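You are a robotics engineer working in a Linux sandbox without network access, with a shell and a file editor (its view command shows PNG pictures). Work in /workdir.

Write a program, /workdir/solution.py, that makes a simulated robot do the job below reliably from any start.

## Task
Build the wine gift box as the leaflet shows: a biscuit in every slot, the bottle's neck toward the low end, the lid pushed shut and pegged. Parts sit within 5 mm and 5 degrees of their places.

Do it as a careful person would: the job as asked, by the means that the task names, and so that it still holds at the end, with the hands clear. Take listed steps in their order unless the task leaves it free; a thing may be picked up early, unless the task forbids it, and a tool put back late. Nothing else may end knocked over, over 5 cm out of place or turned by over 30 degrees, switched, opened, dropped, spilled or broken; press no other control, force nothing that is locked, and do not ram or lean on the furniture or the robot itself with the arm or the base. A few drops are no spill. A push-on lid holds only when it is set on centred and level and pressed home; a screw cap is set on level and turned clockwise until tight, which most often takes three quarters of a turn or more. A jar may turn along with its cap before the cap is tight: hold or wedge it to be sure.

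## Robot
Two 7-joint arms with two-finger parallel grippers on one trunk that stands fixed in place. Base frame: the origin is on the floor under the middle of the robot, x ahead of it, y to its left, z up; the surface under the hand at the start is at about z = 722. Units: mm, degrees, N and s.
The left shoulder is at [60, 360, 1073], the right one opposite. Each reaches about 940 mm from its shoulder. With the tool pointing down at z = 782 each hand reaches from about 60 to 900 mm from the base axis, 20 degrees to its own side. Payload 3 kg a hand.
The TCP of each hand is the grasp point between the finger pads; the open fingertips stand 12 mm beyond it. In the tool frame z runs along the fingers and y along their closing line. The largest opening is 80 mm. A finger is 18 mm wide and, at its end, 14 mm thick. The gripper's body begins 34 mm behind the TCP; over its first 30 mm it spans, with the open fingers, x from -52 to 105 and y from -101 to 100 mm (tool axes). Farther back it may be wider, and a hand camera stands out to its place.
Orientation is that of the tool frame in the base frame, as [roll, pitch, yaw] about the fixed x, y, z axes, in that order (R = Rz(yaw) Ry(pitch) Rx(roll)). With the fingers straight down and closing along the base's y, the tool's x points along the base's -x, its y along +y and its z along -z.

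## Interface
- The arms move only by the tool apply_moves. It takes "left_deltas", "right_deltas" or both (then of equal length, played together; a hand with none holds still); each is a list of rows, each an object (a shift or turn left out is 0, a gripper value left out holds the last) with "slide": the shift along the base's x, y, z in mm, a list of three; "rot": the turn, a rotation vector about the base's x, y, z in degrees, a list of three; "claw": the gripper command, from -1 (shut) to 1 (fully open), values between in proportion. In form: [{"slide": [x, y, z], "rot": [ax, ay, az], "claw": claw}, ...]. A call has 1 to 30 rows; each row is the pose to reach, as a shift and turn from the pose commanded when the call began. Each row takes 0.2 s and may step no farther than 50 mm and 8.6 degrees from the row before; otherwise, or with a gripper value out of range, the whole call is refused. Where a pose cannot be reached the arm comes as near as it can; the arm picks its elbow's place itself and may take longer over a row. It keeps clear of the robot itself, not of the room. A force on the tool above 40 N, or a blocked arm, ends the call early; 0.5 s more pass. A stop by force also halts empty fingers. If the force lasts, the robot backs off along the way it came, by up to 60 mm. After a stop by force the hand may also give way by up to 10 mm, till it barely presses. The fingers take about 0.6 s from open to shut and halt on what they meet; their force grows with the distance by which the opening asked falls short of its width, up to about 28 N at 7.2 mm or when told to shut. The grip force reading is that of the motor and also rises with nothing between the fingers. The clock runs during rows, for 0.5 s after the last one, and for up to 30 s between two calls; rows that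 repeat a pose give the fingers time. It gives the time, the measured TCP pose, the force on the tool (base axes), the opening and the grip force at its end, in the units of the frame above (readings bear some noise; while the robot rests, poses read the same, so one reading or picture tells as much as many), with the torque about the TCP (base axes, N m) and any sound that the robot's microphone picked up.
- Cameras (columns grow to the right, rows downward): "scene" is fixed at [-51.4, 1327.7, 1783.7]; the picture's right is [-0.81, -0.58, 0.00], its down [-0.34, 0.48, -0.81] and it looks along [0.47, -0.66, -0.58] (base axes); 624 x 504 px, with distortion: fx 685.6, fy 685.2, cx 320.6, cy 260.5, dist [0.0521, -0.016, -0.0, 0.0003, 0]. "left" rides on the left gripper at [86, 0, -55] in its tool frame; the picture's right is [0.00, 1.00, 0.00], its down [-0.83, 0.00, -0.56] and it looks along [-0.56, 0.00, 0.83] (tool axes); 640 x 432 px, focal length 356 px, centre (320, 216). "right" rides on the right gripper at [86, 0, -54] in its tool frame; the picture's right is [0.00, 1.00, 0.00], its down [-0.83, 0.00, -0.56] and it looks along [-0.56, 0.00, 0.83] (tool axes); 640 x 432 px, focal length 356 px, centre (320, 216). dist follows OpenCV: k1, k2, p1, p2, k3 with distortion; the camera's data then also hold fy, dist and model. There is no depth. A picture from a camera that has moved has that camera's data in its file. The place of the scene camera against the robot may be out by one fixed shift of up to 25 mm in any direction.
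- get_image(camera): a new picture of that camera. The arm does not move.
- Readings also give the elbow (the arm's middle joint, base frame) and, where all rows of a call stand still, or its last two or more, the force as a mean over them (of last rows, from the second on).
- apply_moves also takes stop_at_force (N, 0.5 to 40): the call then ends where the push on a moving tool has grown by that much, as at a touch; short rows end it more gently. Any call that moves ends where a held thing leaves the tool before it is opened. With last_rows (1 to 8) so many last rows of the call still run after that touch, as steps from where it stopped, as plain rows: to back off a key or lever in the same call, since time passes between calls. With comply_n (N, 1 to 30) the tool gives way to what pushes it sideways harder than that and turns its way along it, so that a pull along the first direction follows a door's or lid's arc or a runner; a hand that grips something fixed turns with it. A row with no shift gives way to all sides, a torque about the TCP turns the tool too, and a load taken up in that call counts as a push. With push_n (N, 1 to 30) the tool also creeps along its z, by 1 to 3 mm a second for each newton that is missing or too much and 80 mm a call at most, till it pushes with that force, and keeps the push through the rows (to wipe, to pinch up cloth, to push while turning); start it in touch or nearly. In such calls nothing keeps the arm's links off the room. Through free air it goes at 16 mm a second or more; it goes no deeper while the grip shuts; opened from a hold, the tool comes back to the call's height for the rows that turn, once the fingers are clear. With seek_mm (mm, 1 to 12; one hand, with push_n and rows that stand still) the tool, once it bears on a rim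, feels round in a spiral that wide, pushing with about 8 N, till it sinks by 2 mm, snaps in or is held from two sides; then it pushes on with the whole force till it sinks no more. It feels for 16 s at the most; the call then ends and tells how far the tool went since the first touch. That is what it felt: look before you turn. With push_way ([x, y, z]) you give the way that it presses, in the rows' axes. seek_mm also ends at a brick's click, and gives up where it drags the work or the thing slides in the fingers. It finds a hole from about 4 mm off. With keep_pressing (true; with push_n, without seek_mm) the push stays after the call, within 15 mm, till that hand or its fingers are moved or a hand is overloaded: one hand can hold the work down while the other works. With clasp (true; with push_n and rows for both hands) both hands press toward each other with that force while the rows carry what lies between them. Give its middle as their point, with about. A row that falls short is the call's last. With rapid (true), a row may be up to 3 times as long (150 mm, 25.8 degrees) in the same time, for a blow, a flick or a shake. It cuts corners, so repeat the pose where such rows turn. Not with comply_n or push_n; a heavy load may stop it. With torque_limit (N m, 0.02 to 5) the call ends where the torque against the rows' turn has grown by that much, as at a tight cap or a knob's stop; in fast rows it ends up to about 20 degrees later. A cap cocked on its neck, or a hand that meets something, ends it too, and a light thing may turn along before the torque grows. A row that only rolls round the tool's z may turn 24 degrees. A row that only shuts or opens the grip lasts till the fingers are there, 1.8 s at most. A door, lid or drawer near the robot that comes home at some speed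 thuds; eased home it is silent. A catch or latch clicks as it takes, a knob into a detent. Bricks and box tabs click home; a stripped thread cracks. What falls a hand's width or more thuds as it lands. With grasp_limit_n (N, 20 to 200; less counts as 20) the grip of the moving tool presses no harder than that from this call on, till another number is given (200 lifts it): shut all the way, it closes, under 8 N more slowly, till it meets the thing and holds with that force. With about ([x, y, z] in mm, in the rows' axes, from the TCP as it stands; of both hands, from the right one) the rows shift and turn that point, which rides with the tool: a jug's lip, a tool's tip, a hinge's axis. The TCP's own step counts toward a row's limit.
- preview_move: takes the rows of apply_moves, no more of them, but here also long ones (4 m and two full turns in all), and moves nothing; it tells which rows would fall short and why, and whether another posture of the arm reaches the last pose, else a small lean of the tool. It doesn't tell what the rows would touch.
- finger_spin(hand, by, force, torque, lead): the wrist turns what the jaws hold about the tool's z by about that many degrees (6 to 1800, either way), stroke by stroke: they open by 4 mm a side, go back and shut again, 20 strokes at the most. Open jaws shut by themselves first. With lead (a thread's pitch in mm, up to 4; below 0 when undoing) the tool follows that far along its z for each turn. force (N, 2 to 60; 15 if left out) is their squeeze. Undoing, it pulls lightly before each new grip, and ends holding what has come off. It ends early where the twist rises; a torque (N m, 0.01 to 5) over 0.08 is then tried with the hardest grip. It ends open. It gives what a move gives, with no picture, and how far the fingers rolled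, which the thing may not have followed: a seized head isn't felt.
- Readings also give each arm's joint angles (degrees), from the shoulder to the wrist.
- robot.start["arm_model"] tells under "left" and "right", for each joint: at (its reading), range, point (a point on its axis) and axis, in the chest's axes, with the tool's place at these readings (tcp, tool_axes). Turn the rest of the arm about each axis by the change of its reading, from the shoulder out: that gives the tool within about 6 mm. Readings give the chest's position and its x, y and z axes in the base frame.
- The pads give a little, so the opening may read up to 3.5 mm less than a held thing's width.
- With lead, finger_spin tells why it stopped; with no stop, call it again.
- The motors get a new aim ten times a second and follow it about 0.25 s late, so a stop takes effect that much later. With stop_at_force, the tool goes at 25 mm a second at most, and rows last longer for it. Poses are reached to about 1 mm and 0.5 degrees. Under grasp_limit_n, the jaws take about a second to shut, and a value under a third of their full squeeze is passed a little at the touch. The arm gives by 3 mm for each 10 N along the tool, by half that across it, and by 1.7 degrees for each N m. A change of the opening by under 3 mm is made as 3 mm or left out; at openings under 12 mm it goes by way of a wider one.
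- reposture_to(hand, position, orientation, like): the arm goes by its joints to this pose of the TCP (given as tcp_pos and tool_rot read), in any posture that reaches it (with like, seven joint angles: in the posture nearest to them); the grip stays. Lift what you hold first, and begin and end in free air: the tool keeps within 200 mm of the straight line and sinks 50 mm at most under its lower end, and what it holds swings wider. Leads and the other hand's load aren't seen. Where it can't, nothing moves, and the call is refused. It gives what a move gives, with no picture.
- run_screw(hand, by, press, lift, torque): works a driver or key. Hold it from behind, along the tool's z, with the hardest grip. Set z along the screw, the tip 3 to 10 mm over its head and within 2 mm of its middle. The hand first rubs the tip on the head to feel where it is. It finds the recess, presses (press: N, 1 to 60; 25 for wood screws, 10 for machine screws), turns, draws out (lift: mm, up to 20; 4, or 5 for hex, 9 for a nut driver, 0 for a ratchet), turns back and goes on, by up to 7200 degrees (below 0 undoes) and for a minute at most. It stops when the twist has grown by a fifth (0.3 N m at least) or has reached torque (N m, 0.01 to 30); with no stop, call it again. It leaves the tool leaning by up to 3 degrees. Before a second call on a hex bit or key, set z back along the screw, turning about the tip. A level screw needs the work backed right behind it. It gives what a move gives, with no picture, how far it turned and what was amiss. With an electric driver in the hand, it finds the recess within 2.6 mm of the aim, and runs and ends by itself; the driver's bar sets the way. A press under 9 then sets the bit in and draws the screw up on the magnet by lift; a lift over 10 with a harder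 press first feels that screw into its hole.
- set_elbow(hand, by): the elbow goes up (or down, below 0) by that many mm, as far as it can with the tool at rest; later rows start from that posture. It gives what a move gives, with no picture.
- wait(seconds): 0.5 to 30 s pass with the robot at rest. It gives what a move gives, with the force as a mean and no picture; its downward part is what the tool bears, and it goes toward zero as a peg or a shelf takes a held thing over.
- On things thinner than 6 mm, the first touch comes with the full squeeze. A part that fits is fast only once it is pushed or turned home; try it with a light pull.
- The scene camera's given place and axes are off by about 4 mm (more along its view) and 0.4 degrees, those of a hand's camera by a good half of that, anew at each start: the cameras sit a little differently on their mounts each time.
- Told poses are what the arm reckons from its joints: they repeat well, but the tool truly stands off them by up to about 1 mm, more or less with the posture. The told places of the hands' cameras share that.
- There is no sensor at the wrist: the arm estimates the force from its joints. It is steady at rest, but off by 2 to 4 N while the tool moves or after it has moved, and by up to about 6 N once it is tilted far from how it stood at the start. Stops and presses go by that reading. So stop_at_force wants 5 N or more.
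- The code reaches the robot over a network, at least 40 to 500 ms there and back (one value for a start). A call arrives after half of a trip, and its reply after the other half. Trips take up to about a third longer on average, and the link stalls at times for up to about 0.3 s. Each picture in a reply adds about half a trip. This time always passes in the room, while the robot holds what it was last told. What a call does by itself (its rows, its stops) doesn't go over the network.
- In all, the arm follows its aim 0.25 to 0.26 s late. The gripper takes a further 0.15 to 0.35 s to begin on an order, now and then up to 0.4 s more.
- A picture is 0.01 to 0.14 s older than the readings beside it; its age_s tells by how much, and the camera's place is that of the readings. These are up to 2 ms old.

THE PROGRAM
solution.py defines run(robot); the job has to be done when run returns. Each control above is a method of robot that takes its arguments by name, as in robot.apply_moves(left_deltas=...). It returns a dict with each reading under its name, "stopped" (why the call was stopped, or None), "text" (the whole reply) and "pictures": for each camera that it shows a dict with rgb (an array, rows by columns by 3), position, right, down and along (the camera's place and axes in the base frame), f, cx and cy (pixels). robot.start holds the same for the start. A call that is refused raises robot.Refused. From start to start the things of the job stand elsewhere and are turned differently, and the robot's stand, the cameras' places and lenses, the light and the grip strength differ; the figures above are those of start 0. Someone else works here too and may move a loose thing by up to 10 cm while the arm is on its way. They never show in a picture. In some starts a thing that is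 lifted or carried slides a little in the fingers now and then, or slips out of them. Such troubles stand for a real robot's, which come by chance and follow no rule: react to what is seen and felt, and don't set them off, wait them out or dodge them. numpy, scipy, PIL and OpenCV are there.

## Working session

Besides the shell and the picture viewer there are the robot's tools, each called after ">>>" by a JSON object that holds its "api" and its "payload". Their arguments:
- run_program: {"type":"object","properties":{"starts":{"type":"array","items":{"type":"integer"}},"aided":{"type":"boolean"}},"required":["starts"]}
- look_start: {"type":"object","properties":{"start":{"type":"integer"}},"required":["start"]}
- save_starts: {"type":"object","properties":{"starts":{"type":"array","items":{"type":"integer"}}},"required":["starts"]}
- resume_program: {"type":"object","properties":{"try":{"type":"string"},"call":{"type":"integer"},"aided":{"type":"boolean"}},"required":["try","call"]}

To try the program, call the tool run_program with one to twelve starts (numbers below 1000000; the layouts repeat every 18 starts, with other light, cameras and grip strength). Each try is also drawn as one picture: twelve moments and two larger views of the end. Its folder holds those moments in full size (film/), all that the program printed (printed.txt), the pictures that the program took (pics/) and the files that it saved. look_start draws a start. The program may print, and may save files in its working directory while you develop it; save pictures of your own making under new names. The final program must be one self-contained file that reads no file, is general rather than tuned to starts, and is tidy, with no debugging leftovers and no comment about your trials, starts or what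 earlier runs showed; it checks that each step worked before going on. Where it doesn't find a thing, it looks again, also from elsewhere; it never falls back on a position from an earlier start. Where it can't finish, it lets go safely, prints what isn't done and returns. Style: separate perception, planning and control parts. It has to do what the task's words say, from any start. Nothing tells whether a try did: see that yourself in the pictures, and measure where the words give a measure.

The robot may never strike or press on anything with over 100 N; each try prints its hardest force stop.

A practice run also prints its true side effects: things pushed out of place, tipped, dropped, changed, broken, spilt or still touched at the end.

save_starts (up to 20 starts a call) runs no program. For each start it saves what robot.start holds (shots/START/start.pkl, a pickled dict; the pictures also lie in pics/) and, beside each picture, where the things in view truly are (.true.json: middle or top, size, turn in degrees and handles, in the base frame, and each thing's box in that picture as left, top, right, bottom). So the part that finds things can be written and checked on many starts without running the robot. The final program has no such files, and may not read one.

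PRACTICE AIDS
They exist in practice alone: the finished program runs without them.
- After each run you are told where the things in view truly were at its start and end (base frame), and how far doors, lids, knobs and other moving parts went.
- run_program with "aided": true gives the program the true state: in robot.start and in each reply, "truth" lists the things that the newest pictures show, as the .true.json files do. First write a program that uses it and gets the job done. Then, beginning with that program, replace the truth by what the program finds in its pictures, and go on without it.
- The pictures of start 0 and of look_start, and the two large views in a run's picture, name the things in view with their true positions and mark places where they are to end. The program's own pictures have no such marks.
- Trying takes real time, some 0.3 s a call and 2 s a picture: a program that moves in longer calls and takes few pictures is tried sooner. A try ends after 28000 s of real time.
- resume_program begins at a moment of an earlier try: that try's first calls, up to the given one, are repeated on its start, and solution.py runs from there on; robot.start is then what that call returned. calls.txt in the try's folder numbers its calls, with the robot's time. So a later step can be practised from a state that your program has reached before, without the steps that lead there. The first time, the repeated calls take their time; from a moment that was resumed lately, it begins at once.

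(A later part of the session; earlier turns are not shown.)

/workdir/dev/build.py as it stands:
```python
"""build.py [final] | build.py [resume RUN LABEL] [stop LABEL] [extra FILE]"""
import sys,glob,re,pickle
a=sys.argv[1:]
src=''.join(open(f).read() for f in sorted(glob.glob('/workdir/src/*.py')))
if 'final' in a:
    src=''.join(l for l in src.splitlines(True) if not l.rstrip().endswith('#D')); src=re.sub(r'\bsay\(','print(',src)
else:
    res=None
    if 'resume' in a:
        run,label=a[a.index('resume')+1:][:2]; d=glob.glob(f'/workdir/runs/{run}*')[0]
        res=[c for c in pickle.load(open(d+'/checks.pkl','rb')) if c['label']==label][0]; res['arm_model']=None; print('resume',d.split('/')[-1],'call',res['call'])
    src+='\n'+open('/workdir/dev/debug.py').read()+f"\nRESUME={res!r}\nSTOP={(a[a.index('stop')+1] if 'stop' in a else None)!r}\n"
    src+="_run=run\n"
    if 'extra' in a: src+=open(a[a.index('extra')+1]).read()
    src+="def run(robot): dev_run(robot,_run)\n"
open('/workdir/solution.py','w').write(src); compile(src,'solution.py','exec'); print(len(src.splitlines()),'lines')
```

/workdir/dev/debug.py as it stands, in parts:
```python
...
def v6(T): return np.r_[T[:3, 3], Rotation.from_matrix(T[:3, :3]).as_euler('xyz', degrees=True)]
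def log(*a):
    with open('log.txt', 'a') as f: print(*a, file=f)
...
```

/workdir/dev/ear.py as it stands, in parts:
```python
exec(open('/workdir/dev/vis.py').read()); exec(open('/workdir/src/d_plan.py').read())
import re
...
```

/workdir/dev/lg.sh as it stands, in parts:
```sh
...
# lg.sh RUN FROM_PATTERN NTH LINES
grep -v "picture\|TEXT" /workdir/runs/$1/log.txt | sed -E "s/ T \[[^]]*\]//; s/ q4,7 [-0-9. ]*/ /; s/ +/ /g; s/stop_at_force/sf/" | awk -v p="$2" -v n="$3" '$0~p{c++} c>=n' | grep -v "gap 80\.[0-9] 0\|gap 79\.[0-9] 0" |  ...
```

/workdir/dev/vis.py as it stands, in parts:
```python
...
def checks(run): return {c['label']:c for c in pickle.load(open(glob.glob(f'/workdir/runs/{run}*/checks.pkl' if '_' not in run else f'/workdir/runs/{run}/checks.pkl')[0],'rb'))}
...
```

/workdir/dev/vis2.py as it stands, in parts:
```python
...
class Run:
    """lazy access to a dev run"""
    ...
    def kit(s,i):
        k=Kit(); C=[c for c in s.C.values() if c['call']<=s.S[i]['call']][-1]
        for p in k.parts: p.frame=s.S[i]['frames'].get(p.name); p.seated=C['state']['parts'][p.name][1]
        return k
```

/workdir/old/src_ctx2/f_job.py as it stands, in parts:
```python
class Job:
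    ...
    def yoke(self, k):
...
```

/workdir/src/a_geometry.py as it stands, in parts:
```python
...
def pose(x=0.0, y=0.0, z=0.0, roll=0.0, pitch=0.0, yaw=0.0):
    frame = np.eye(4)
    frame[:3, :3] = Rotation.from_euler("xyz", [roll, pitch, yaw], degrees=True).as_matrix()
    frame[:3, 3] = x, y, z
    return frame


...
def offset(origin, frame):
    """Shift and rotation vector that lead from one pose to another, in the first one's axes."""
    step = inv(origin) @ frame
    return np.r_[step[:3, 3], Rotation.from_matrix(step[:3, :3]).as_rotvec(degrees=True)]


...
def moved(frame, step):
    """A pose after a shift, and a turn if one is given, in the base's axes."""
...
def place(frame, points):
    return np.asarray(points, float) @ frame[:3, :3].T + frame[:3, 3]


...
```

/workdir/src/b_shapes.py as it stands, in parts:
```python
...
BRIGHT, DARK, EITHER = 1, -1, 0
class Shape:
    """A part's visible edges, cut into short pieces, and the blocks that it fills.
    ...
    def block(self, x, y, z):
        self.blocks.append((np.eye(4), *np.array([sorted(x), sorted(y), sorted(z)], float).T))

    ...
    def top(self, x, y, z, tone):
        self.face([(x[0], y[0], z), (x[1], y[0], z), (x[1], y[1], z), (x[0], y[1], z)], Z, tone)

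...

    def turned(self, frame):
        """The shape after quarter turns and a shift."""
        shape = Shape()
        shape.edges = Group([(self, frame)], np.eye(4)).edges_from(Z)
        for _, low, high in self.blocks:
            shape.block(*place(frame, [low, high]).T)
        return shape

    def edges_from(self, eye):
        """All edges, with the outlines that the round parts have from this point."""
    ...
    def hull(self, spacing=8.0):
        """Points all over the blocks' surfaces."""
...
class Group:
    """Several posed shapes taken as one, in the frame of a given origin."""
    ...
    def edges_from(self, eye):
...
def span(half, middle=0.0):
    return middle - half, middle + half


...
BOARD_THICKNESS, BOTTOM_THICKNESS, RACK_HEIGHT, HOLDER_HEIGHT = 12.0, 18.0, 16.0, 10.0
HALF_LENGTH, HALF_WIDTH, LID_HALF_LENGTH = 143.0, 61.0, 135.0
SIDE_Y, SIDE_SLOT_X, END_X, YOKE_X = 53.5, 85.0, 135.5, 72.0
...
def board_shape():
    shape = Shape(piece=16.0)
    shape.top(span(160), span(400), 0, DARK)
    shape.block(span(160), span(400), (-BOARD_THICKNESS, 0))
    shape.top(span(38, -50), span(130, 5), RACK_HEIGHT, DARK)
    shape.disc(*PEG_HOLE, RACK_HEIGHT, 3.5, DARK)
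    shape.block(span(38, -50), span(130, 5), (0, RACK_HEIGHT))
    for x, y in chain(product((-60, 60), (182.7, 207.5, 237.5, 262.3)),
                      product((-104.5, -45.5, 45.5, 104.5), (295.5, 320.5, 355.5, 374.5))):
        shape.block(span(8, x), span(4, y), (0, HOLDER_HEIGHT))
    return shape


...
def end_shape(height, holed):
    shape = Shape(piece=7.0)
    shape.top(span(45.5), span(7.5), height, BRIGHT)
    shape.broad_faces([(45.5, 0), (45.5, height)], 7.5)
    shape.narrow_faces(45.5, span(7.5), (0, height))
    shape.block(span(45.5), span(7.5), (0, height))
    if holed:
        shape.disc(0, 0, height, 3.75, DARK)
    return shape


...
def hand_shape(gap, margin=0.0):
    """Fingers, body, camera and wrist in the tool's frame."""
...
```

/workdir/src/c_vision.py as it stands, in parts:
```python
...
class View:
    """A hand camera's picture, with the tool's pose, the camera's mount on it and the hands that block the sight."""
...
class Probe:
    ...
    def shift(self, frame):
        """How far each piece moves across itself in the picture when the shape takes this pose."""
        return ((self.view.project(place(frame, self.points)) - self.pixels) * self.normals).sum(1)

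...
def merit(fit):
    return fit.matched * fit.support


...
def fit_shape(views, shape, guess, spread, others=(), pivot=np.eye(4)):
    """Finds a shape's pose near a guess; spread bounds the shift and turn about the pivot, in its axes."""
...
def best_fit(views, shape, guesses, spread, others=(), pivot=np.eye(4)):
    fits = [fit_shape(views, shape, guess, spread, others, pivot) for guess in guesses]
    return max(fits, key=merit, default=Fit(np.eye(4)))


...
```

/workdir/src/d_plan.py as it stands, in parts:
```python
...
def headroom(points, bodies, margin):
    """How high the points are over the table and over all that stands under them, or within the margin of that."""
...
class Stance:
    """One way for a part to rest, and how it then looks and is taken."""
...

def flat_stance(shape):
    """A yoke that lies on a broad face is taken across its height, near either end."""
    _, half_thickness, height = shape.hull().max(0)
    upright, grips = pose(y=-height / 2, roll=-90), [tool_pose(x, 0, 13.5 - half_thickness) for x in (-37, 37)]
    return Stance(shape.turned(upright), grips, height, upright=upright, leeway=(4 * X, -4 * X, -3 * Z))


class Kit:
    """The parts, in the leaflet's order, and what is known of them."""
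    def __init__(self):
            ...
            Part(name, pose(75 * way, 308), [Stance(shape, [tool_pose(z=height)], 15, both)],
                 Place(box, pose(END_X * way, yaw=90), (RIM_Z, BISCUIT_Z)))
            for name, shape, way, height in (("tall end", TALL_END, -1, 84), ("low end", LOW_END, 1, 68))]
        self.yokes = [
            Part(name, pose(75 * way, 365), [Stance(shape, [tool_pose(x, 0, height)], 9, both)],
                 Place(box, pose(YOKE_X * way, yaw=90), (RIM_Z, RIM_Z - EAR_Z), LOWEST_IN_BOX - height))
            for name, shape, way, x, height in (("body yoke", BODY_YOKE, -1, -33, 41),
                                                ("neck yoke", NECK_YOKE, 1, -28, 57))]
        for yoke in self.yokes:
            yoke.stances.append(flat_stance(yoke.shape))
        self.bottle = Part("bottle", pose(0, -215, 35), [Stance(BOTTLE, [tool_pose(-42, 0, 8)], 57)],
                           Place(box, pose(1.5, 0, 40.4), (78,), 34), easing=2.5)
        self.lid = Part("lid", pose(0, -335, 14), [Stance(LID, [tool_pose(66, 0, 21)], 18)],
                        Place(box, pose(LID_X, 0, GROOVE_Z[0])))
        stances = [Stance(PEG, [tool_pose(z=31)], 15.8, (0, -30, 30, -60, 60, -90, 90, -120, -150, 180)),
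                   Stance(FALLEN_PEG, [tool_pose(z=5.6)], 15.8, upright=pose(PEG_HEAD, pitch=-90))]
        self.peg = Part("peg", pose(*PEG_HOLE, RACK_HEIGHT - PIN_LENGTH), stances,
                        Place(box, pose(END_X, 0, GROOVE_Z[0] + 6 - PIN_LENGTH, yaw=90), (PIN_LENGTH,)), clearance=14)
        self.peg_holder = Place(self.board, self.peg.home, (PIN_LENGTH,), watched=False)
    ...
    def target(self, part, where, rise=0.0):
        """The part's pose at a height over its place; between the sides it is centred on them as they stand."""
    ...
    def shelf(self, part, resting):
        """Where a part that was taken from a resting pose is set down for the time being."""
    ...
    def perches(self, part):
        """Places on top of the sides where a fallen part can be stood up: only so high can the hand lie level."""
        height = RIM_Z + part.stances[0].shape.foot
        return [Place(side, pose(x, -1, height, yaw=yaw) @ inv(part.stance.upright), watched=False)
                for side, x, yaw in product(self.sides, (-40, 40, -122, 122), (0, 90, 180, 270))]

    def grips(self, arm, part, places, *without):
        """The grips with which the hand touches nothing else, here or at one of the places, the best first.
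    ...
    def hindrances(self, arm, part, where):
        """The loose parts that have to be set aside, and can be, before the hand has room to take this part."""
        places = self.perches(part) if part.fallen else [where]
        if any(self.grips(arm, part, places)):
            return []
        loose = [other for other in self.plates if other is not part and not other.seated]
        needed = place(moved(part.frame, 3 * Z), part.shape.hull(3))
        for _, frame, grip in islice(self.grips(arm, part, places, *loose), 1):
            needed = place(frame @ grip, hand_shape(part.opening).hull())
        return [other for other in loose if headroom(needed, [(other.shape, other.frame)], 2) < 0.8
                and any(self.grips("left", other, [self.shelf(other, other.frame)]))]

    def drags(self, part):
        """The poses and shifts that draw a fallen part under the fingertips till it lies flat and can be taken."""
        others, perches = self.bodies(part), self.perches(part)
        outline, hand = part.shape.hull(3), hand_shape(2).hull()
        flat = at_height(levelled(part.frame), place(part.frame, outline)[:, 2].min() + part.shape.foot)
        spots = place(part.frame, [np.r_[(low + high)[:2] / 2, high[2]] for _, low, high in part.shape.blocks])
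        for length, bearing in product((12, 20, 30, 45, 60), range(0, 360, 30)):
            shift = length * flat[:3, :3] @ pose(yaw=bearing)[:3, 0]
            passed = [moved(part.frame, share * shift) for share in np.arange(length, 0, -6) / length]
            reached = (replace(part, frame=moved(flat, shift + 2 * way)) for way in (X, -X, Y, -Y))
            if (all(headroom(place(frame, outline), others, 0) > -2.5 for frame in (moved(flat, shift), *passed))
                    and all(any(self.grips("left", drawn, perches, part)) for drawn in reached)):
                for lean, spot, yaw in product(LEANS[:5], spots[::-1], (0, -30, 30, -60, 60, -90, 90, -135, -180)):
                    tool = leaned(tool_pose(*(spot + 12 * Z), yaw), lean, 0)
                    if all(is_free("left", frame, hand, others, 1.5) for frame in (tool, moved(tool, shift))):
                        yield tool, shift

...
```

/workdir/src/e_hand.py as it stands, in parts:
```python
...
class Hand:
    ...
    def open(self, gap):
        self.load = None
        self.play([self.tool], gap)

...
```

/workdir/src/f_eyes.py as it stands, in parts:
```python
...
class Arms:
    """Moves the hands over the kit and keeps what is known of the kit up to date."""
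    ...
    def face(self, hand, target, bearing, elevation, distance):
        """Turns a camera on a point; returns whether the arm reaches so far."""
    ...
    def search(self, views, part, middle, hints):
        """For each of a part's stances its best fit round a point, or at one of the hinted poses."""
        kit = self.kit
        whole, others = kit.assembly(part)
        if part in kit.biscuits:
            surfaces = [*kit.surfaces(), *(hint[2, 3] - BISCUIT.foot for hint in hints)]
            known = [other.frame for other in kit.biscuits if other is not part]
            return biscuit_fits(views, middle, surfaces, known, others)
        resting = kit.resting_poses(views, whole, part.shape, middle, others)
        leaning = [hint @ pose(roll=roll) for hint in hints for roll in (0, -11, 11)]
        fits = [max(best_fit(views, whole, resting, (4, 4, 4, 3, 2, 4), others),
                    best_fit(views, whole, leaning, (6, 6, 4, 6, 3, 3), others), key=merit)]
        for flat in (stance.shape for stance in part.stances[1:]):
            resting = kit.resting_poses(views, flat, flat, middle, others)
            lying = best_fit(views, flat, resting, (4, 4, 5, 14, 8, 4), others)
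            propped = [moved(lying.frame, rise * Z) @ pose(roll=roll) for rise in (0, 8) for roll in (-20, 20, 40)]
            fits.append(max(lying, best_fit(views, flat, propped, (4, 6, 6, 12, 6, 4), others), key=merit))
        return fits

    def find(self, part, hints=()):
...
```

```bash
cd /workdir && python3 - <<'E'
def sub(p,a,b):
    s=open(p).read(); assert s.count(a)==1,(p,a,s.count(a)); open(p,'w').write(s.replace(a,b))
p='src/b_shapes.py'
sub(p,'''    def turned(self, frame):
        """The shape after quarter turns and a shift."""
        shape = Shape()
        shape.edges = Group([(self, frame)], np.eye(4)).edges_from(Z)
''','''    def turned(self, frame, tone):
        """The shape after quarter turns and a shift; what then faces up has this tone."""
        shape = Shape()
        shape.edges = Group([(self, frame)], np.eye(4)).edges_from(Z)
        shape.edges[shape.edges[:, 8] > 0.9, 12] = tone
''')
sub(p,'''    shape.block(span(45.5), span(7.5), (0, height))
''','''    shape.face([(-31.5, -2.25, 0), (31.5, -2.25, 0), (31.5, 2.25, 0), (-31.5, 2.25, 0)], -Z, DARK)
    shape.block(span(45.5), span(7.5), (0, height))
''')
p='src/d_plan.py'
sub(p,'''def flat_stance(shape):
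    """A yoke that lies''','''def flat_stance(shape, tone):
    """A small plate that lies''')
sub(p,"Stance(shape.turned(upright), grips","Stance(shape.turned(upright, tone), grips")
sub(p,'''        for yoke in self.yokes:
            yoke.stances.append(flat_stance(yoke.shape))
''','''        for part, tone in zip((self.ends[1], *self.yokes), (BRIGHT, EITHER, EITHER)):
            part.stances.append(flat_stance(part.shape, tone))      # the other plates are higher than the fingers open
''')
sub(p,'''before the hand has room to take this part."""''','''before the hand has room to take this part there."""''')
sub(p,'''        needed = place(moved(part.frame, 3 * Z), part.shape.hull(3))
        for _, frame, grip in islice(self.grips(arm, part, places, *loose), 1):
            needed = place(frame @ grip, hand_shape(part.opening).hull())
        return [other for other in loose if headroom(needed, [(other.shape, other.frame)], 2) < 0.8
''','''        needed, margin = place(part.frame, part.shape.hull(3)), 40
        for _, frame, grip in islice(self.grips(arm, part, places, *loose), 1):
            frames = [frame] if part.fallen else [frame, self.target(part, where, where.release)]
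            needed, margin = np.concatenate([place(one @ grip, hand_shape(part.opening).hull()) for one in frames]), 2
        return [other for other in loose if headroom(needed, [(other.shape, other.frame)], margin) < 0.8
''')
p='src/f_eyes.py'
sub(p,'''            propped = [moved(lying.frame, rise * Z) @ pose(roll=roll) for rise in (0, 8) for roll in (-20, 20, 40)]
''','''            lying = max(lying, fit_shape(views, flat, lying.frame @ pose(yaw=180), (2, 2, 2, 2, 2, 2), others), key=merit)
            propped = [moved(lying.frame, rise * Z) @ pose(roll=roll) for rise in (0, 8) for roll in (-20, 20, 40)]
''')
E
sed -n 26,46p runs/047_start91/log.txt | sed -E "s/ T \[[^]]*\]//; s/ q4,7 [-0-9. ]*/ /; s/ +/ /g" | cut -c1-200; cat dev/vis2.py
```

```text
>> found low end True [672.51 495.3 752.69 0.07 -0.23 72.24]
 preview left hand would fall short: row 5, 6 (row 5: joint 5 at its end (1 is at the shoulder); short by 11.0 mm and 15.0 degrees; another
 preview left hand would fall short: row 6, 7 (row 6: joint 5 at its end (1 is at the shoulder); short by 13.0 mm and 19.0 degrees; another
>> room True [672.51 495.3 752.69 0.07 -0.23 72.24]
 preview left hand would fall short: row 5, 6 (row 5: joint 5 at its end (1 is at the shoulder); short by 11.0 mm and 15.0 degrees; another
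 preview left hand would fall short: row 6, 7 (row 6: joint 5 at its end (1 is at the shoulder); short by 13.0 mm and 19.0 degrees; another
grip low end [683.8 530.51 758.84 0.07 -0.23 72.24] [ 686.99 318.52 878.83 90.09 -0.28 -179.68]
#348 t534.2 l n9 [ -6.87 104.17 -155.29] [-0.68 0.37 12.02] 1.0 -> [684.1 531.3 794.2] lag [0.3 0.9 0.4] [ 179.7 0.1 -107.8] F [ 0.5 -0.9 0.4] gap 79.9 0.1 
#349 picture 3 left
 fingers [-0. 4. 0.04 4. ]
 fit low end [-0.22 -0.63 -0.46 0. 0. 0.08] 35/35
 truth (779, 325, 797, 0, 0) (673, 496, 751, 72, 90)
#350 t535.4 l n2 [ 0.48 -0.44 -19.46] [ 0. -0.01 0.08] -> [684.3 531.1 775.5] lag [0. 1. 1.1] [ 179.7 0.1 -107.8] F [-0.4 0.5 0.3] gap 79.9 0.1 
#351 t537.5 l n6 [ 0. -0.17 -16. ] [-0. -0.01 0. ] {'stop_at_force': 12} -> [685. 530.1 761.9] lag [ 0.7 -0.1 0. ] [ 179.5 0.1 -107.8] F [0.5 0.1 2.5] gap 79.9 0.0 stopped in row 6 (left hand): the fo
 TEXT left joints allow a turn about the tool's z of: [300.0, -90.0] | stopped in row 6 (left hand): the force on the tool changed by as much as was asked; the commanded pose now lies on the row's lin
#352 t538.3 l n1 [0. 0. 0.] [0. 0. 0.] 1.0 -> [685. 530.2 762. ] lag [0.7 0. 0.1] [ 179.6 0.1 -107.8] F [ 0.4 -0.1 2.6] gap 79.9 0.0 
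#353 t540.0 l n6 [-0. -0.2 36.48] [-0. -0.01 0. ] -> [684.1 530. 797.6] lag [-0.2 0. -0.8] [ 179.7 0.1 -107.8] F [-0.2 -0.7 -1.4] gap 79.9 0.0 
>> mishap the low end is not where it was thought to be
#354 t541.8 l n6 [ 0. 0. 30.] [0. 0. 0.] -> [684.5 530.2 827.9] lag [ 0.2 0.2 -0.5] [ 179.6 0.1 -107.8] F [-1.1 -0.5 -0.9] gap 79.9 0.0 
#356 t545.6 l n13 [-52.2 -45.54 125.21] [ -3.09 3.13 -59.87] 1.0 -> [632.4 485. 953.3] lag [ 0.3 0.6 -0.3] [ 179.8 -4.1 -167.5] F [ 0.3 -0.5 -0.2] gap 79.9 0.0 
#357 picture 4 left
"""all sources + a Kit rebuilt from a stored picture"""
import sys,pickle,glob,time
for f in sorted(glob.glob('/workdir/src/*.py')): exec(compile(open(f).read(),f,'exec'))
_t=open('/workdir/dev/vis.py').read(); exec(_t[_t.index('np.set_print'):])
def show(what,fit,ref=None): print('  fit',what,v6(fit.frame),f'{fit.matched:.0f}/{fit.visible}')
def truth(*a): pass
def kit_of(run,i):
    V,S=views(run); k=Kit(); C=[c for c in checks(run).values() if c['call']<=S[i]['call']][-1]
    for p in k.parts: p.frame=S[i]['frames'].get(p.name); p.seated=C['state']['parts'][p.name][1]
    return k,V,S
def true_of(S,i,name): return [(t['centre'],t['yaw'],t['tilt']) for t in S[i]['truth'] or [] if name in t['name']]
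class Run:
    """lazy access to a dev run"""
    def __init__(s,run): s.S=pickle.load(open(f'/workdir/runs/{run}/shots.pkl','rb')); s.C=checks(run); s.L=open(f'/workdir/runs/{run}/log.txt').read().splitlines()
    def view(s,i): x=s.S[i]; return View(x['picture'],x['tool'],x['mount'],[(hand_shape(g,2),t) for g,t in x['hands']])
    def kit(s,i):
        k=Kit(); C=[c for c in s.C.values() if c['call']<=s.S[i]['call']][-1]
        for p in k.parts: p.frame=s.S[i]['frames'].get(p.name); p.seated=C['state']['parts'][p.name][1]
        return k
```

```bash
cd /workdir && python3 - <<'E'
p='src/f_eyes.py'
s=open(p).read()
a=s.index("            lying = max(lying, fit_shape"); b=s.index("        return fits\n",a)
s=s[:a]+'''            reversed_fit = fit_shape(views, flat, lying.frame @ pose(yaw=180), (2, 2, 2, 2, 2, 2), others)
            lying = max(lying, reversed_fit, key=merit)
            propped = [moved(lying.frame, rise * Z) @ pose(roll=roll) for rise in (0, 8) for roll in (-20, 20, 40)]
            fits.append(max(lying, best_fit(views, flat, propped, (4, 6, 6, 12, 6, 4), others), key=merit))
'''+s[b:]
open(p,'w').write(s)
E
cat > /tmp/t.py <<'E'
exec(open('/workdir/dev/vis2.py').read())
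import re
C0=[c for c in pickle.load(open('/workdir/runs/038_start91/checks.pkl','rb')) if c['label']=='low_end'][0]
for run in sys.argv[1:]:
    S=pickle.load(open(f'/workdir/runs/{run}/shots.pkl','rb')); L=open(f'/workdir/runs/{run}/log.txt').read().splitlines()
    pics=[]; n=0
    for i,l in enumerate(L):
        m=re.search(r'picture (\d+)',l)
        if m: pics.append(int(m.group(1)))
        if 'fit find low end' in l and 'fit find' in L[i+1] and n<5:
            n+=1
            k=Kit(); a=Arms.__new__(Arms); a.kit=k
            for p in k.parts: p.frame=S[pics[-1]]['frames'].get(p.name); p.seated=C0['state']['parts'][p.name][1]
            part=k.ends[1]; part.seated=False
            V=[View(x['picture'],x['tool'],x['mount'],[(hand_shape(g,2),t) for g,t in x['hands']]) for x in (S[j] for j in pics[-2:])]
            print(run,pics[-2:],L[i+2].strip())
            for f in a.search(V,part,part.frame[:3,3],[part.frame]): print('    ',v6(f.frame),f'{f.matched:.0f}/{f.visible}',round(merit(f)))
E
python3 /tmp/t.py 047_start91 046_start91
```

```text
047_start91 [1, 2] truth (779, 325, 797, 0, 0) (673, 496, 751, 72, 90)
     [640.6  500.85 733.79  -1.09  -0.36  72.25] 40/115 14
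     [672.58 495.41 752.44   0.67  -0.29  72.54] 114/118 109
047_start91 [4, 5] truth (779, 325, 797, 0, 0) (673, 496, 751, 72, 90)
     [673.   491.39 753.97  -8.87   0.36  73.85] 68/152 31
     [672.47 495.43 752.24  -0.2    0.02  72.29] 133/154 115
047_start91 [7, 8] truth (779, 325, 797, 0, 0) (724, 313, 879, 0, 180)
     [723.33 312.82 842.5    0.03  -0.31 179.99] 103/176 61
     [759.73 283.38 756.15  12.08  -5.47   3.93] 76/91 63
047_start91 [9, 10] truth (779, 325, 797, 0, 0) (724, 313, 879, 0, 180)
     [675.74 278.89 755.13 -14.2    2.29 -88.67] 73/174 31
     [667.86 250.03 757.65  -3.71   2.19 -88.75] 85/136 53
047_start91 [11, 12] truth (779, 325, 797, 0, 0) (724, 313, 879, 0, 180)
     [665.39 254.87 755.02  -6.73   3.09 -87.85] 71/180 28
     [667.33 216.02 758.1   -3.45   0.71 -89.62] 90/136 60
046_start91 [1, 2] truth (779, 325, 797, 0, 0) (673, 496, 751, 73, 90)
     [769.15 490.75 741.85   0.31   0.52 -89.46] 57/200 16
     [ 672.37  495.17  752.87   -0.53    0.03 -106.97] 113/118 109
046_start91 [4, 5] truth (779, 325, 797, 0, 0) (673, 496, 751, 73, 90)
     [674.28 491.53 754.46  -9.56  -0.01  73.51] 72/147 36
     [672.62 495.5  752.04  -0.22  -0.32  72.81] 134/154 117
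046_start91 [7, 8] truth (779, 325, 797, 0, 0) (725, 152, 879, 1, 0)
     [724.96 152.3  842.58   0.21   0.04   0.62] 143/186 110
     [672.   247.45 751.86   1.84  -3.32  91.03] 79/104 61
046_start91 [10, 11] truth (779, 325, 797, 0, 0) (609, 500, 751, 79, 102)
     [537.91 572.41 735.71   1.14  -0.05  89.96] 40/126 12
     [608.46 500.03 751.57 -11.77  -2.94  79.13] 116/118 113
046_start91 [13, 14] truth (779, 325, 797, 0, 0) (724, 313, 879, -179, 0)
     [ 723.43  312.7   842.68   -0.07   -0.33 -178.88] 125/176 89
     [ 758.72  282.68  757.19   -2.64    4.01 -179.18] 75/90 63
```

```bash
cd /workdir && cp src/d_plan.py /tmp/d_new.py && cp old/src_ctx12a/{b_shapes,f_eyes,d_plan}.py src/ && python3 - <<'E'
def sub(p,a,b):
    s=open(p).read(); assert s.count(a)==1,(p,a,s.count(a)); open(p,'w').write(s.replace(a,b))
p='src/d_plan.py'
sub(p,'''before the hand has room to take this part."""''','''before the hand has room to take this part there."""''')
sub(p,'''        needed = place(moved(part.frame, 3 * Z), part.shape.hull(3))
        for _, frame, grip in islice(self.grips(arm, part, places, *loose), 1):
            needed = place(frame @ grip, hand_shape(part.opening).hull())
        return [other for other in loose if headroom(needed, [(other.shape, other.frame)], 2) < 0.8
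''','''        needed, margin = place(part.frame, part.shape.hull(3)), 40
        for _, frame, grip in islice(self.grips(arm, part, places, *loose), 1):
            frames = [frame] if part.fallen else [frame, self.target(part, where, where.release)]
            needed, margin = np.concatenate([place(one @ grip, hand_shape(part.opening).hull()) for one in frames]), 2
        return [other for other in loose if headroom(needed, [(other.shape, other.frame)], margin) < 0.8
''')
E
cat > /tmp/t.py <<'E'
exec(open('/workdir/dev/vis2.py').read())
for run,name,idx in (('050_start44','biscuit 5',-1),('050_start40','biscuit 2',-1)):
    R=Run(run); k=R.kit(len(R.S)-1); p=[q for q in k.parts if q.name==name][0]
    p.fallen=name=='biscuit 2'
    if p.fallen: p.frame=pose(583.6,626.68,724.5,yaw=-170)
    t=time.time(); h=k.hindrances('left',p,p.seat); print(run,[q.name for q in h],time.time()-t, v6(k.bottom.frame))
    for q in h: w=k.shelf(q,q.frame); q.frame=k.target(q,w); print('  shelf',v6(q.frame))
    t=time.time()
    print(' grips',any(k.grips('left',p,k.perches(p) if p.fallen else [p.seat])),time.time()-t)
    if p.fallen: t=time.time(); print([(v6(a),b) for a,b in islice(k.drags(p),1)],time.time()-t)
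E
timeout 560 python3 /tmp/t.py
```

```text
050_start44 ['far side'] 2.6236796379089355 [778.39 193.32 751.05   0.    -0.   -89.88]
  shelf [679.47 739.83 721.03  -0.     0.     0.04]
 grips True 0.026286602020263672
050_start40 ['far side', 'near side', 'tall end', 'low end', 'neck yoke'] 3.150578022003174 [778.74 190.7  751.84   0.     0.   -90.19]
  shelf [681.3  740.78 722.04   0.     0.    -0.12]
  shelf [681.44 810.78 722.04   0.     0.    -0.12]
  shelf [681.58 880.78 722.04   0.     0.    -0.12]
  shelf [681.16 670.78 722.04   0.     0.    -0.12]
  shelf [681.16 670.78 722.04   0.     0.    -0.12]
 grips False 0.8420100212097168
[(array([581.11, 626.68, 740.11, 180.  ,  12.  , 180.  ]), array([-44.32,  -7.81,   0.  ]))] 19.17649531364441
```

```bash
cd /workdir && python3 - <<'E'
def sub(p,a,b):
    s=open(p).read(); assert s.count(a)==1,(p,a,s.count(a)); open(p,'w').write(s.replace(a,b))
p='src/d_plan.py'
sub(p,"needed, margin = place(part.frame, part.shape.hull(3)), 40","needed, margin = place(moved(part.frame, 3 * Z), part.shape.hull(3)), 40")
sub(p,'''            reached = (replace(part, frame=moved(flat, shift + 2 * way)) for way in (X, -X, Y, -Y))
            if (all(headroom(place(frame, outline), others, 0) > -2.5 for frame in (moved(flat, shift), *passed))
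                    and all(any(self.grips("left", drawn, perches, part)) for drawn in reached)):
''','''            goal = moved(flat, shift)
            reached = (replace(part, frame=moved(goal, 2 * way)) for way in (X, -X, Y, -Y))
            if (offset(self.board.frame, goal)[0] > -BOARD_HALF_WIDTH       # the table's edge is near on that side
                    and all(headroom(place(frame, outline), others, 0) > -2.5 for frame in (goal, *passed))
                    and all(any(self.grips("left", drawn, perches, part)) for drawn in reached)):
''')
p='src/b_shapes.py'
sub(p,'''HALF_LENGTH, HALF_WIDTH, LID_HALF_LENGTH = 143.0, 61.0, 135.0''','''HALF_LENGTH, HALF_WIDTH, LID_HALF_LENGTH, BOARD_HALF_WIDTH = 143.0, 61.0, 135.0, 160.0''')
sub(p,'''    shape.top(span(160), span(400), 0, DARK)
    shape.block(span(160), span(400), (-BOARD_THICKNESS, 0))''','''    shape.top(span(BOARD_HALF_WIDTH), span(400), 0, DARK)
    shape.block(span(BOARD_HALF_WIDTH), span(400), (-BOARD_THICKNESS, 0))''')
E
timeout 560 python3 /tmp/t.py
```

```text
050_start44 ['far side'] 3.044154167175293 [778.39 193.32 751.05   0.    -0.   -89.88]
  shelf [679.47 739.83 721.03  -0.     0.     0.04]
 grips True 0.02723097801208496
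050_start40 ['near side'] 1.2672359943389893 [778.74 190.7  751.84   0.     0.   -90.19]
  shelf [681.3  740.78 722.04   0.     0.    -0.12]
 grips False 0.597949743270874
[] 21.450487852096558
```

```bash
cd /workdir && sed '/^_WHEN=/,$d' dev/x_drop.py > /tmp/x_c.py && cat >> /tmp/x_c.py <<'E'
_WHEN=(1.5,8)
_GROUPS=[(['body yoke','bottle','peg'],None),(['neck yoke','lid','peg'],None),(['body yoke','neck yoke','peg'],None)]
E
python3 dev/build.py extra /tmp/x_c.py
```

```text
2140 lines
```

>>> {"api": "run_program", "payload": {"starts": [46,47,48,49,50,51,52,53]}}

```text
start 46: the program ran to its end; ended at 828 s after 380 calls; force stops 0; side effects: none; picture: runs/051_start46/film.png
truly, at the start (base frame, mm): beech biscuit middle [675.0, 305.0, 749.0], turned 0.0 degrees; beech biscuit middle [675.0, 271.0, 749.0], turned 0.0 degrees; beech biscuit middle [675.0, 237.0, 749.0], turned 0.0 degrees; beech biscuit middle [675.0, 203.0, 749.0], turned 0.0 degrees; beech biscuit middle [675.0, 169.0, 749.0], turned 0.0 degrees; beech biscuit middle [675.0, 135.0, 749.0], turned 0.0 degrees; trimmed box side middle [725.0, 384.0, 779.0], turned 0.0 degrees; trimmed box side middle [725.0, 439.0, 779.0], turned 0.0 degrees; tall box end middle [650.0, 498.0, 779.0], turned 0.0 degrees; low box end middle [800.0, 498.0, 771.0], turned 0.0 degrees; walnut body yoke middle [650.0, 555.0, 754.0], turned 0.0 degrees; walnut neck yoke middle [800.0, 555.0, 761.0], turned 0.0 degrees; small wine bottle middle [725.0, -25.0, 769.0], turned 0.0 degrees; thin pine lid middle [725.0, -145.0, 759.0], turned 0.0 degrees; red lid peg middle [575.0, 131.0, 750.0], turned -133.0 degrees
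truly, at the end (base frame, mm): trimmed box side middle [724.0, 191.0, 797.0], turned -90.0 degrees; trimmed box side middle [834.0, 189.0, 797.0], turned 90.0 degrees; tall box end middle [780.0, 325.0, 797.0], turned 0.0 degrees; low box end middle [779.0, 55.0, 789.0], turned 0.0 degrees; walnut body yoke middle [740.0, 355.0, 754.0], turned -1.0 degrees; walnut neck yoke middle [800.0, 555.0, 761.0], turned 0.0 degrees; small wine bottle middle [725.0, -25.0, 769.0], turned 0.0 degrees; thin pine lid middle [725.0, -145.0, 759.0], turned 0.0 degrees; red lid peg middle [575.0, 131.0, 750.0], turned -133.0 degrees; gift box parts board middle [725.0, 190.0, 743.0], turned -90.0 degrees
plan {'body yoke': [7.4], 'neck yoke': [5.6], 'peg': [2.4]}
Trying again: the body yoke slipped out of the fingers.
Trying again: there is no way to take the body yoke.
Trying again: there is no way to take the body yoke.
Trying again: there is no way to take the body yoke.
Trying again: there is no way to take the body yoke.
Trying again: there is no way to take the body yoke.
Trying again: there is no way to take the body yoke.
Trying again: there is no way to take the body yoke.
Stopped: the body yoke could not be put in its place. Not done: body_yoke, neck_yoke, bottle, start_lid, shut_lid, peg, last_check.
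real 954 calls 380 pictures 109

start 47: the program ran to its end; ended at 1063 s after 445 calls; force stops 0; side effects: none; picture: runs/051_start47/film.png
truly, at the start (base frame, mm): beech biscuit middle [675.0, 305.0, 749.0], turned 0.0 degrees; beech biscuit middle [675.0, 271.0, 749.0], turned 0.0 degrees; beech biscuit middle [675.0, 237.0, 749.0], turned 0.0 degrees; beech biscuit middle [675.0, 203.0, 749.0], turned 0.0 degrees; beech biscuit middle [675.0, 169.0, 749.0], turned 0.0 degrees; beech biscuit middle [675.0, 135.0, 749.0], turned 0.0 degrees; trimmed box side middle [725.0, 384.0, 779.0], turned 0.0 degrees; trimmed box side middle [725.0, 439.0, 779.0], turned 0.0 degrees; tall box end middle [650.0, 498.0, 779.0], turned 0.0 degrees; low box end middle [800.0, 498.0, 771.0], turned 0.0 degrees; walnut body yoke middle [650.0, 555.0, 754.0], turned 0.0 degrees; walnut neck yoke middle [800.0, 555.0, 761.0], turned 0.0 degrees; small wine bottle middle [725.0, -25.0, 769.0], turned 0.0 degrees; thin pine lid middle [725.0, -145.0, 759.0], turned 0.0 degrees; red lid peg middle [571.0, 189.0, 750.0], turned 152.0 degrees; gift box parts board middle [725.0, 190.0, 743.0], turned -90.0 degrees
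truly, at the end (base frame, mm): trimmed box side middle [723.0, 191.0, 797.0], turned -90.0 degrees; trimmed box side middle [834.0, 190.0, 797.0], turned 90.0 degrees; tall box end middle [779.0, 326.0, 797.0], turned 0.0 degrees; low box end middle [779.0, 55.0, 789.0], turned 0.0 degrees; walnut body yoke middle [722.0, 370.0, 754.0], turned -4.0 degrees; walnut neck yoke middle [800.0, 555.0, 761.0], turned 0.0 degrees; small wine bottle middle [725.0, -25.0, 769.0], turned 0.0 degrees; thin pine lid middle [725.0, -145.0, 759.0], turned 0.0 degrees; red lid peg middle [571.0, 189.0, 750.0], turned 152.0 degrees; gift box parts board middle [725.0, 190.0, 743.0], turned -90.0 degrees
plan {'body yoke': [1.6], 'neck yoke': [2.4], 'peg': [4.1]}
Trying again: the body yoke slipped out of the fingers.
Trying again: the body yoke slipped out of the fingers.
Trying again: there is no way to take the body yoke.
Trying again: there is no way to take the body yoke.
Trying again: there is no way to take the body yoke.
Trying again: there is no way to take the body yoke.
Trying again: there is no way to take the body yoke.
Trying again: there is no way to take the body yoke.
Stopped: the body yoke could not be put in its place. Not done: body_yoke, neck_yoke, bottle, start_lid, shut_lid, peg, last_check.
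real 1551 calls 445 pictures 124

start 48: the program ran to its end; ended at 1121 s after 585 calls; force stops 0; side effects: none; picture: runs/051_start48/film.png
truly, at the start (base frame, mm): beech biscuit middle [675.0, 305.0, 749.0], turned 0.0 degrees; beech biscuit middle [675.0, 271.0, 749.0], turned 0.0 degrees; beech biscuit middle [675.0, 237.0, 749.0], turned 0.0 degrees; beech biscuit middle [675.0, 203.0, 749.0], turned 0.0 degrees; beech biscuit middle [675.0, 169.0, 749.0], turned 0.0 degrees; beech biscuit middle [675.0, 135.0, 749.0], turned 0.0 degrees; trimmed box side middle [725.0, 384.0, 779.0], turned 0.0 degrees; trimmed box side middle [725.0, 439.0, 779.0], turned 0.0 degrees; tall box end middle [650.0, 498.0, 779.0], turned 0.0 degrees; low box end middle [800.0, 498.0, 771.0], turned 0.0 degrees; walnut body yoke middle [650.0, 555.0, 754.0], turned 0.0 degrees; walnut neck yoke middle [800.0, 555.0, 761.0], turned 0.0 degrees; small wine bottle middle [725.0, -25.0, 769.0], turned 0.0 degrees; thin pine lid middle [725.0, -145.0, 759.0], turned 0.0 degrees; red lid peg middle [595.0, 289.0, 750.0], turned -47.0 degrees; gift box parts board middle [725.0, 190.0, 743.0], turned -90.0 degrees
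truly, at the end (base frame, mm): trimmed box side middle [723.0, 190.0, 797.0], turned -90.0 degrees; trimmed box side middle [833.0, 190.0, 797.0], turned 90.0 degrees; tall box end middle [778.0, 325.0, 797.0], turned 0.0 degrees; low box end middle [778.0, 55.0, 789.0], turned 0.0 degrees; thin pine lid middle [778.0, 183.0, 838.0], turned -90.0 degrees; red lid peg middle [723.0, 116.0, 850.0], turned 12.0 degrees; gift box parts board middle [725.0, 190.0, 743.0], turned -90.0 degrees
plan {'neck yoke': [5.8], 'lid': [5.9], 'peg': [6.9]}
Trying again: the neck yoke slipped out of the fingers.
Trying again: the lid slipped out of the fingers.
Trying again: the peg slipped out of the fingers.
Stopped: the peg was not found. Not done: peg, last_check.
real 1320 calls 585 pictures 164

start 49: the program ran to its end; ended at 634 s after 268 calls; force stops 0; side effects: none; picture: runs/051_start49/film.png
truly, at the start (base frame, mm): beech biscuit middle [675.0, 305.0, 749.0], turned 0.0 degrees; beech biscuit middle [675.0, 271.0, 749.0], turned 0.0 degrees; beech biscuit middle [675.0, 237.0, 749.0], turned 0.0 degrees; beech biscuit middle [675.0, 203.0, 749.0], turned 0.0 degrees; beech biscuit middle [675.0, 169.0, 749.0], turned 0.0 degrees; beech biscuit middle [675.0, 135.0, 749.0], turned 0.0 degrees; trimmed box side middle [725.0, 384.0, 779.0], turned 0.0 degrees; trimmed box side middle [725.0, 439.0, 779.0], turned 0.0 degrees; tall box end middle [650.0, 498.0, 779.0], turned 0.0 degrees; low box end middle [800.0, 498.0, 771.0], turned 0.0 degrees; walnut body yoke middle [650.0, 555.0, 754.0], turned 0.0 degrees; walnut neck yoke middle [800.0, 555.0, 761.0], turned 0.0 degrees; small wine bottle middle [725.0, -25.0, 769.0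], turned 0.0 degrees; thin pine lid middle [725.0, -145.0, 759.0], turned 0.0 degrees; red lid peg middle [610.0, 72.0, 750.0], turned -28.0 degrees; gift box parts board middle [725.0, 190.0, 743.0], turned -90.0 degrees
truly, at the end (base frame, mm): beech biscuit middle [777.0, 325.0, 751.0], turned 1.0 degrees; beech biscuit middle [725.0, 104.0, 751.0], turned -90.0 degrees; beech biscuit middle [779.0, 54.0, 751.0], turned 0.0 degrees; trimmed box side middle [638.0, 351.0, 757.0], turned -43.0 degrees; trimmed box side middle [833.0, 190.0, 797.0], turned 90.0 degrees; tall box end middle [650.0, 509.0, 779.0], turned 0.0 degrees; low box end middle [800.0, 498.0, 771.0], turned 0.0 degrees; walnut body yoke middle [650.0, 555.0, 754.0], turned 0.0 degrees; walnut neck yoke middle [800.0, 555.0, 761.0], turned 0.0 degrees; small wine bottle middle [725.0, -25.0, 769.0], turned 0.0 degrees; thin pine lid middle [725.0, -145.0, 759.0], turned 0.0 degrees; red lid peg middle [610.0, 72.0, 750.0], turned -28.0 degrees; gift box parts board middle [725.0, 190.0, 743.0], turned -90.0 degrees
plan {'body yoke': [6.9], 'neck yoke': [4.0], 'peg': [2.0]}
Trying again: the near side slipped out of the fingers.
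Stopped: the near side was not found. Not done: near_side, tall_end, low_end, body_yoke, neck_yoke, bottle, start_lid, shut_lid, peg, last_check.
real 826 calls 268 pictures 69

start 50: the program ran to its end; ended at 1013 s after 491 calls; force stops 0; side effects: none; picture: runs/051_start50/film.png
truly, at the start (base frame, mm): beech biscuit middle [675.0, 305.0, 749.0], turned 0.0 degrees; beech biscuit middle [675.0, 271.0, 749.0], turned 0.0 degrees; beech biscuit middle [675.0, 237.0, 749.0], turned 0.0 degrees; beech biscuit middle [675.0, 203.0, 749.0], turned 0.0 degrees; beech biscuit middle [675.0, 169.0, 749.0], turned 0.0 degrees; beech biscuit middle [675.0, 135.0, 749.0], turned 0.0 degrees; trimmed box side middle [725.0, 384.0, 779.0], turned 0.0 degrees; trimmed box side middle [725.0, 439.0, 779.0], turned 0.0 degrees; tall box end middle [650.0, 498.0, 779.0], turned 0.0 degrees; low box end middle [800.0, 498.0, 771.0], turned 0.0 degrees; walnut body yoke middle [650.0, 555.0, 754.0], turned 0.0 degrees; walnut neck yoke middle [800.0, 555.0, 761.0], turned 0.0 degrees; small wine bottle middle [725.0, -25.0, 769.0], turned 0.0 degrees; thin pine lid middle [725.0, -145.0, 759.0], turned 0.0 degrees; red lid peg middle [596.0, 241.0, 750.0], turned 77.0 degrees; gift box parts board middle [725.0, 190.0, 743.0], turned -90.0 degrees
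truly, at the end (base frame, mm): trimmed box side middle [722.0, 193.0, 797.0], turned -90.0 degrees; trimmed box side middle [833.0, 189.0, 797.0], turned 90.0 degrees; tall box end middle [778.0, 326.0, 797.0], turned 0.0 degrees; low box end middle [778.0, 55.0, 789.0], turned 0.0 degrees; walnut body yoke middle [778.0, 263.0, 772.0], turned -3.0 degrees; walnut neck yoke middle [777.0, 119.0, 779.0], turned -3.0 degrees; small wine bottle middle [730.0, 17.0, 772.0], turned -13.0 degrees; thin pine lid middle [725.0, -145.0, 759.0], turned 0.0 degrees; red lid peg middle [596.0, 241.0, 750.0], turned 76.0 degrees; gift box parts board middle [725.0, 190.0, 743.0], turned -90.0 degrees
plan {'body yoke': [3.6], 'bottle': [4.4], 'peg': [6.5]}
Trying again: the body yoke slipped out of the fingers.
Trying again: the bottle slipped out of the fingers.
Trying again: there is no way to take the bottle.
Trying again: there is no way to take the bottle.
Trying again: there is no way to take the bottle.
Trying again: there is no way to take the bottle.
Trying again: there is no way to take the bottle.
Trying again: there is no way to take the bottle.
Trying again: there is no way to take the bottle.
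Stopped: the bottle could not be put in its place. Not done: bottle, start_lid, shut_lid, peg, last_check.
real 1237 calls 491 pictures 147

start 51: the program ran to its end; ended at 947 s after 421 calls; force stops 0; side effects: none; picture: runs/051_start51/film.png
truly, at the start (base frame, mm): beech biscuit middle [675.0, 305.0, 749.0], turned 0.0 degrees; beech biscuit middle [675.0, 271.0, 749.0], turned 0.0 degrees; beech biscuit middle [675.0, 237.0, 749.0], turned 0.0 degrees; beech biscuit middle [675.0, 203.0, 749.0], turned 0.0 degrees; beech biscuit middle [675.0, 169.0, 749.0], turned 0.0 degrees; beech biscuit middle [675.0, 135.0, 749.0], turned 0.0 degrees; trimmed box side middle [725.0, 384.0, 779.0], turned 0.0 degrees; trimmed box side middle [725.0, 439.0, 779.0], turned 0.0 degrees; tall box end middle [650.0, 498.0, 779.0], turned 0.0 degrees; low box end middle [800.0, 498.0, 771.0], turned 0.0 degrees; walnut body yoke middle [650.0, 555.0, 754.0], turned 0.0 degrees; walnut neck yoke middle [800.0, 555.0, 761.0], turned 0.0 degrees; small wine bottle middle [725.0, -25.0, 769.0], turned 0.0 degrees; thin pine lid middle [725.0, -145.0, 759.0], turned 0.0 degrees; red lid peg middle [619.0, 262.0, 750.0], turned 11.0 degrees
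truly, at the end (base frame, mm): trimmed box side middle [723.0, 191.0, 797.0], turned -90.0 degrees; trimmed box side middle [833.0, 191.0, 797.0], turned 90.0 degrees; tall box end middle [779.0, 325.0, 797.0], turned 0.0 degrees; low box end middle [778.0, 55.0, 789.0], turned 0.0 degrees; walnut body yoke middle [778.0, 263.0, 772.0], turned 0.0 degrees; small wine bottle middle [725.0, -25.0, 769.0], turned 0.0 degrees; thin pine lid middle [725.0, -145.0, 759.0], turned 0.0 degrees; red lid peg middle [619.0, 262.0, 750.0], turned 11.0 degrees; gift box parts board middle [725.0, 190.0, 743.0], turned -90.0 degrees
plan {'neck yoke': [7.0], 'lid': [3.2], 'peg': [4.0]}
Trying again: the neck yoke slipped out of the fingers.
Trying again: there is no way to take the neck yoke.
Trying again: there is no way to take the neck yoke.
Trying again: there is no way to take the neck yoke.
Trying again: there is no way to take the neck yoke.
Trying again: there is no way to take the neck yoke.
Trying again: there is no way to take the neck yoke.
Trying again: there is no way to take the neck yoke.
Stopped: the neck yoke could not be put in its place. Not done: neck_yoke, bottle, start_lid, shut_lid, peg, last_check.
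real 1146 calls 421 pictures 124

start 52: the program ran to its end; ended at 1089 s after 610 calls; force stops 0; side effects: none; picture: runs/051_start52/film.png
truly, at the start (base frame, mm): beech biscuit middle [675.0, 305.0, 749.0], turned 0.0 degrees; beech biscuit middle [675.0, 271.0, 749.0], turned 0.0 degrees; beech biscuit middle [675.0, 237.0, 749.0], turned 0.0 degrees; beech biscuit middle [675.0, 203.0, 749.0], turned 0.0 degrees; beech biscuit middle [675.0, 169.0, 749.0], turned 0.0 degrees; beech biscuit middle [675.0, 135.0, 749.0], turned 0.0 degrees; trimmed box side middle [725.0, 384.0, 779.0], turned 0.0 degrees; trimmed box side middle [725.0, 439.0, 779.0], turned 0.0 degrees; tall box end middle [650.0, 498.0, 779.0], turned 0.0 degrees; low box end middle [800.0, 498.0, 771.0], turned 0.0 degrees; walnut body yoke middle [650.0, 555.0, 754.0], turned 0.0 degrees; walnut neck yoke middle [800.0, 555.0, 761.0], turned 0.0 degrees; small wine bottle middle [725.0, -25.0, 769.0], turned 0.0 degrees; thin pine lid middle [725.0, -145.0, 759.0], turned 0.0 degrees; red lid peg middle [591.0, 281.0, 750.0], turned -87.0 degrees; plywood offcut middle [102.0, 850.0, 749.0], turned 3.0 degrees
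truly, at the end (base frame, mm): trimmed box side middle [722.0, 190.0, 797.0], turned -90.0 degrees; trimmed box side middle [833.0, 189.0, 797.0], turned 90.0 degrees; tall box end middle [778.0, 325.0, 797.0], turned 0.0 degrees; low box end middle [777.0, 54.0, 789.0], turned 0.0 degrees; thin pine lid middle [777.0, 182.0, 838.0], turned -90.0 degrees; red lid peg middle [777.0, 54.0, 834.0], turned -114.0 degrees; gift box parts board middle [725.0, 190.0, 743.0], turned -90.0 degrees
plan {'neck yoke': [3.1], 'lid': [6.5], 'peg': [7.7]}
Trying again: the neck yoke slipped out of the fingers.
Trying again: the lid slipped out of the fingers.
Trying again: the peg slipped out of the fingers.
The box is built.
real 1373 calls 610 pictures 168

start 53: the program ran to its end; ended at 1111 s after 612 calls; force stops 0; side effects: none; picture: runs/051_start53/film.png
truly, at the start (base frame, mm): beech biscuit middle [675.0, 305.0, 749.0], turned 0.0 degrees; beech biscuit middle [675.0, 271.0, 749.0], turned 0.0 degrees; beech biscuit middle [675.0, 237.0, 749.0], turned 0.0 degrees; beech biscuit middle [675.0, 203.0, 749.0], turned 0.0 degrees; beech biscuit middle [675.0, 169.0, 749.0], turned 0.0 degrees; beech biscuit middle [675.0, 135.0, 749.0], turned 0.0 degrees; trimmed box side middle [725.0, 384.0, 779.0], turned 0.0 degrees; trimmed box side middle [725.0, 439.0, 779.0], turned 0.0 degrees; tall box end middle [650.0, 498.0, 779.0], turned 0.0 degrees; low box end middle [800.0, 498.0, 771.0], turned 0.0 degrees; walnut body yoke middle [650.0, 555.0, 754.0], turned 0.0 degrees; walnut neck yoke middle [800.0, 555.0, 761.0], turned 0.0 degrees; small wine bottle middle [725.0, -25.0, 769.0], turned 0.0 degrees; thin pine lid middle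 [725.0, -145.0, 759.0], turned 0.0 degrees; red lid peg middle [681.0, 347.0, 750.0], turned 170.0 degrees; gift box parts board middle [725.0, 190.0, 743.0], turned -90.0 degrees
truly, at the end (base frame, mm): trimmed box side middle [722.0, 189.0, 797.0], turned -90.0 degrees; trimmed box side middle [832.0, 189.0, 797.0], turned 90.0 degrees; tall box end middle [778.0, 325.0, 797.0], turned 0.0 degrees; low box end middle [777.0, 54.0, 789.0], turned 0.0 degrees; thin pine lid middle [778.0, 182.0, 838.0], turned -90.0 degrees; red lid peg middle [723.0, 280.0, 858.0], turned 34.0 degrees; gift box parts board middle [725.0, 190.0, 743.0], turned -90.0 degrees
plan {'body yoke': [5.1], 'neck yoke': [4.7], 'peg': [7.1]}
Trying again: the body yoke slipped out of the fingers.
Trying again: the neck yoke slipped out of the fingers.
Trying again: the peg slipped out of the fingers.
Stopped: the peg was not found. Not done: peg, last_check.
real 1373 calls 612 pictures 163
```

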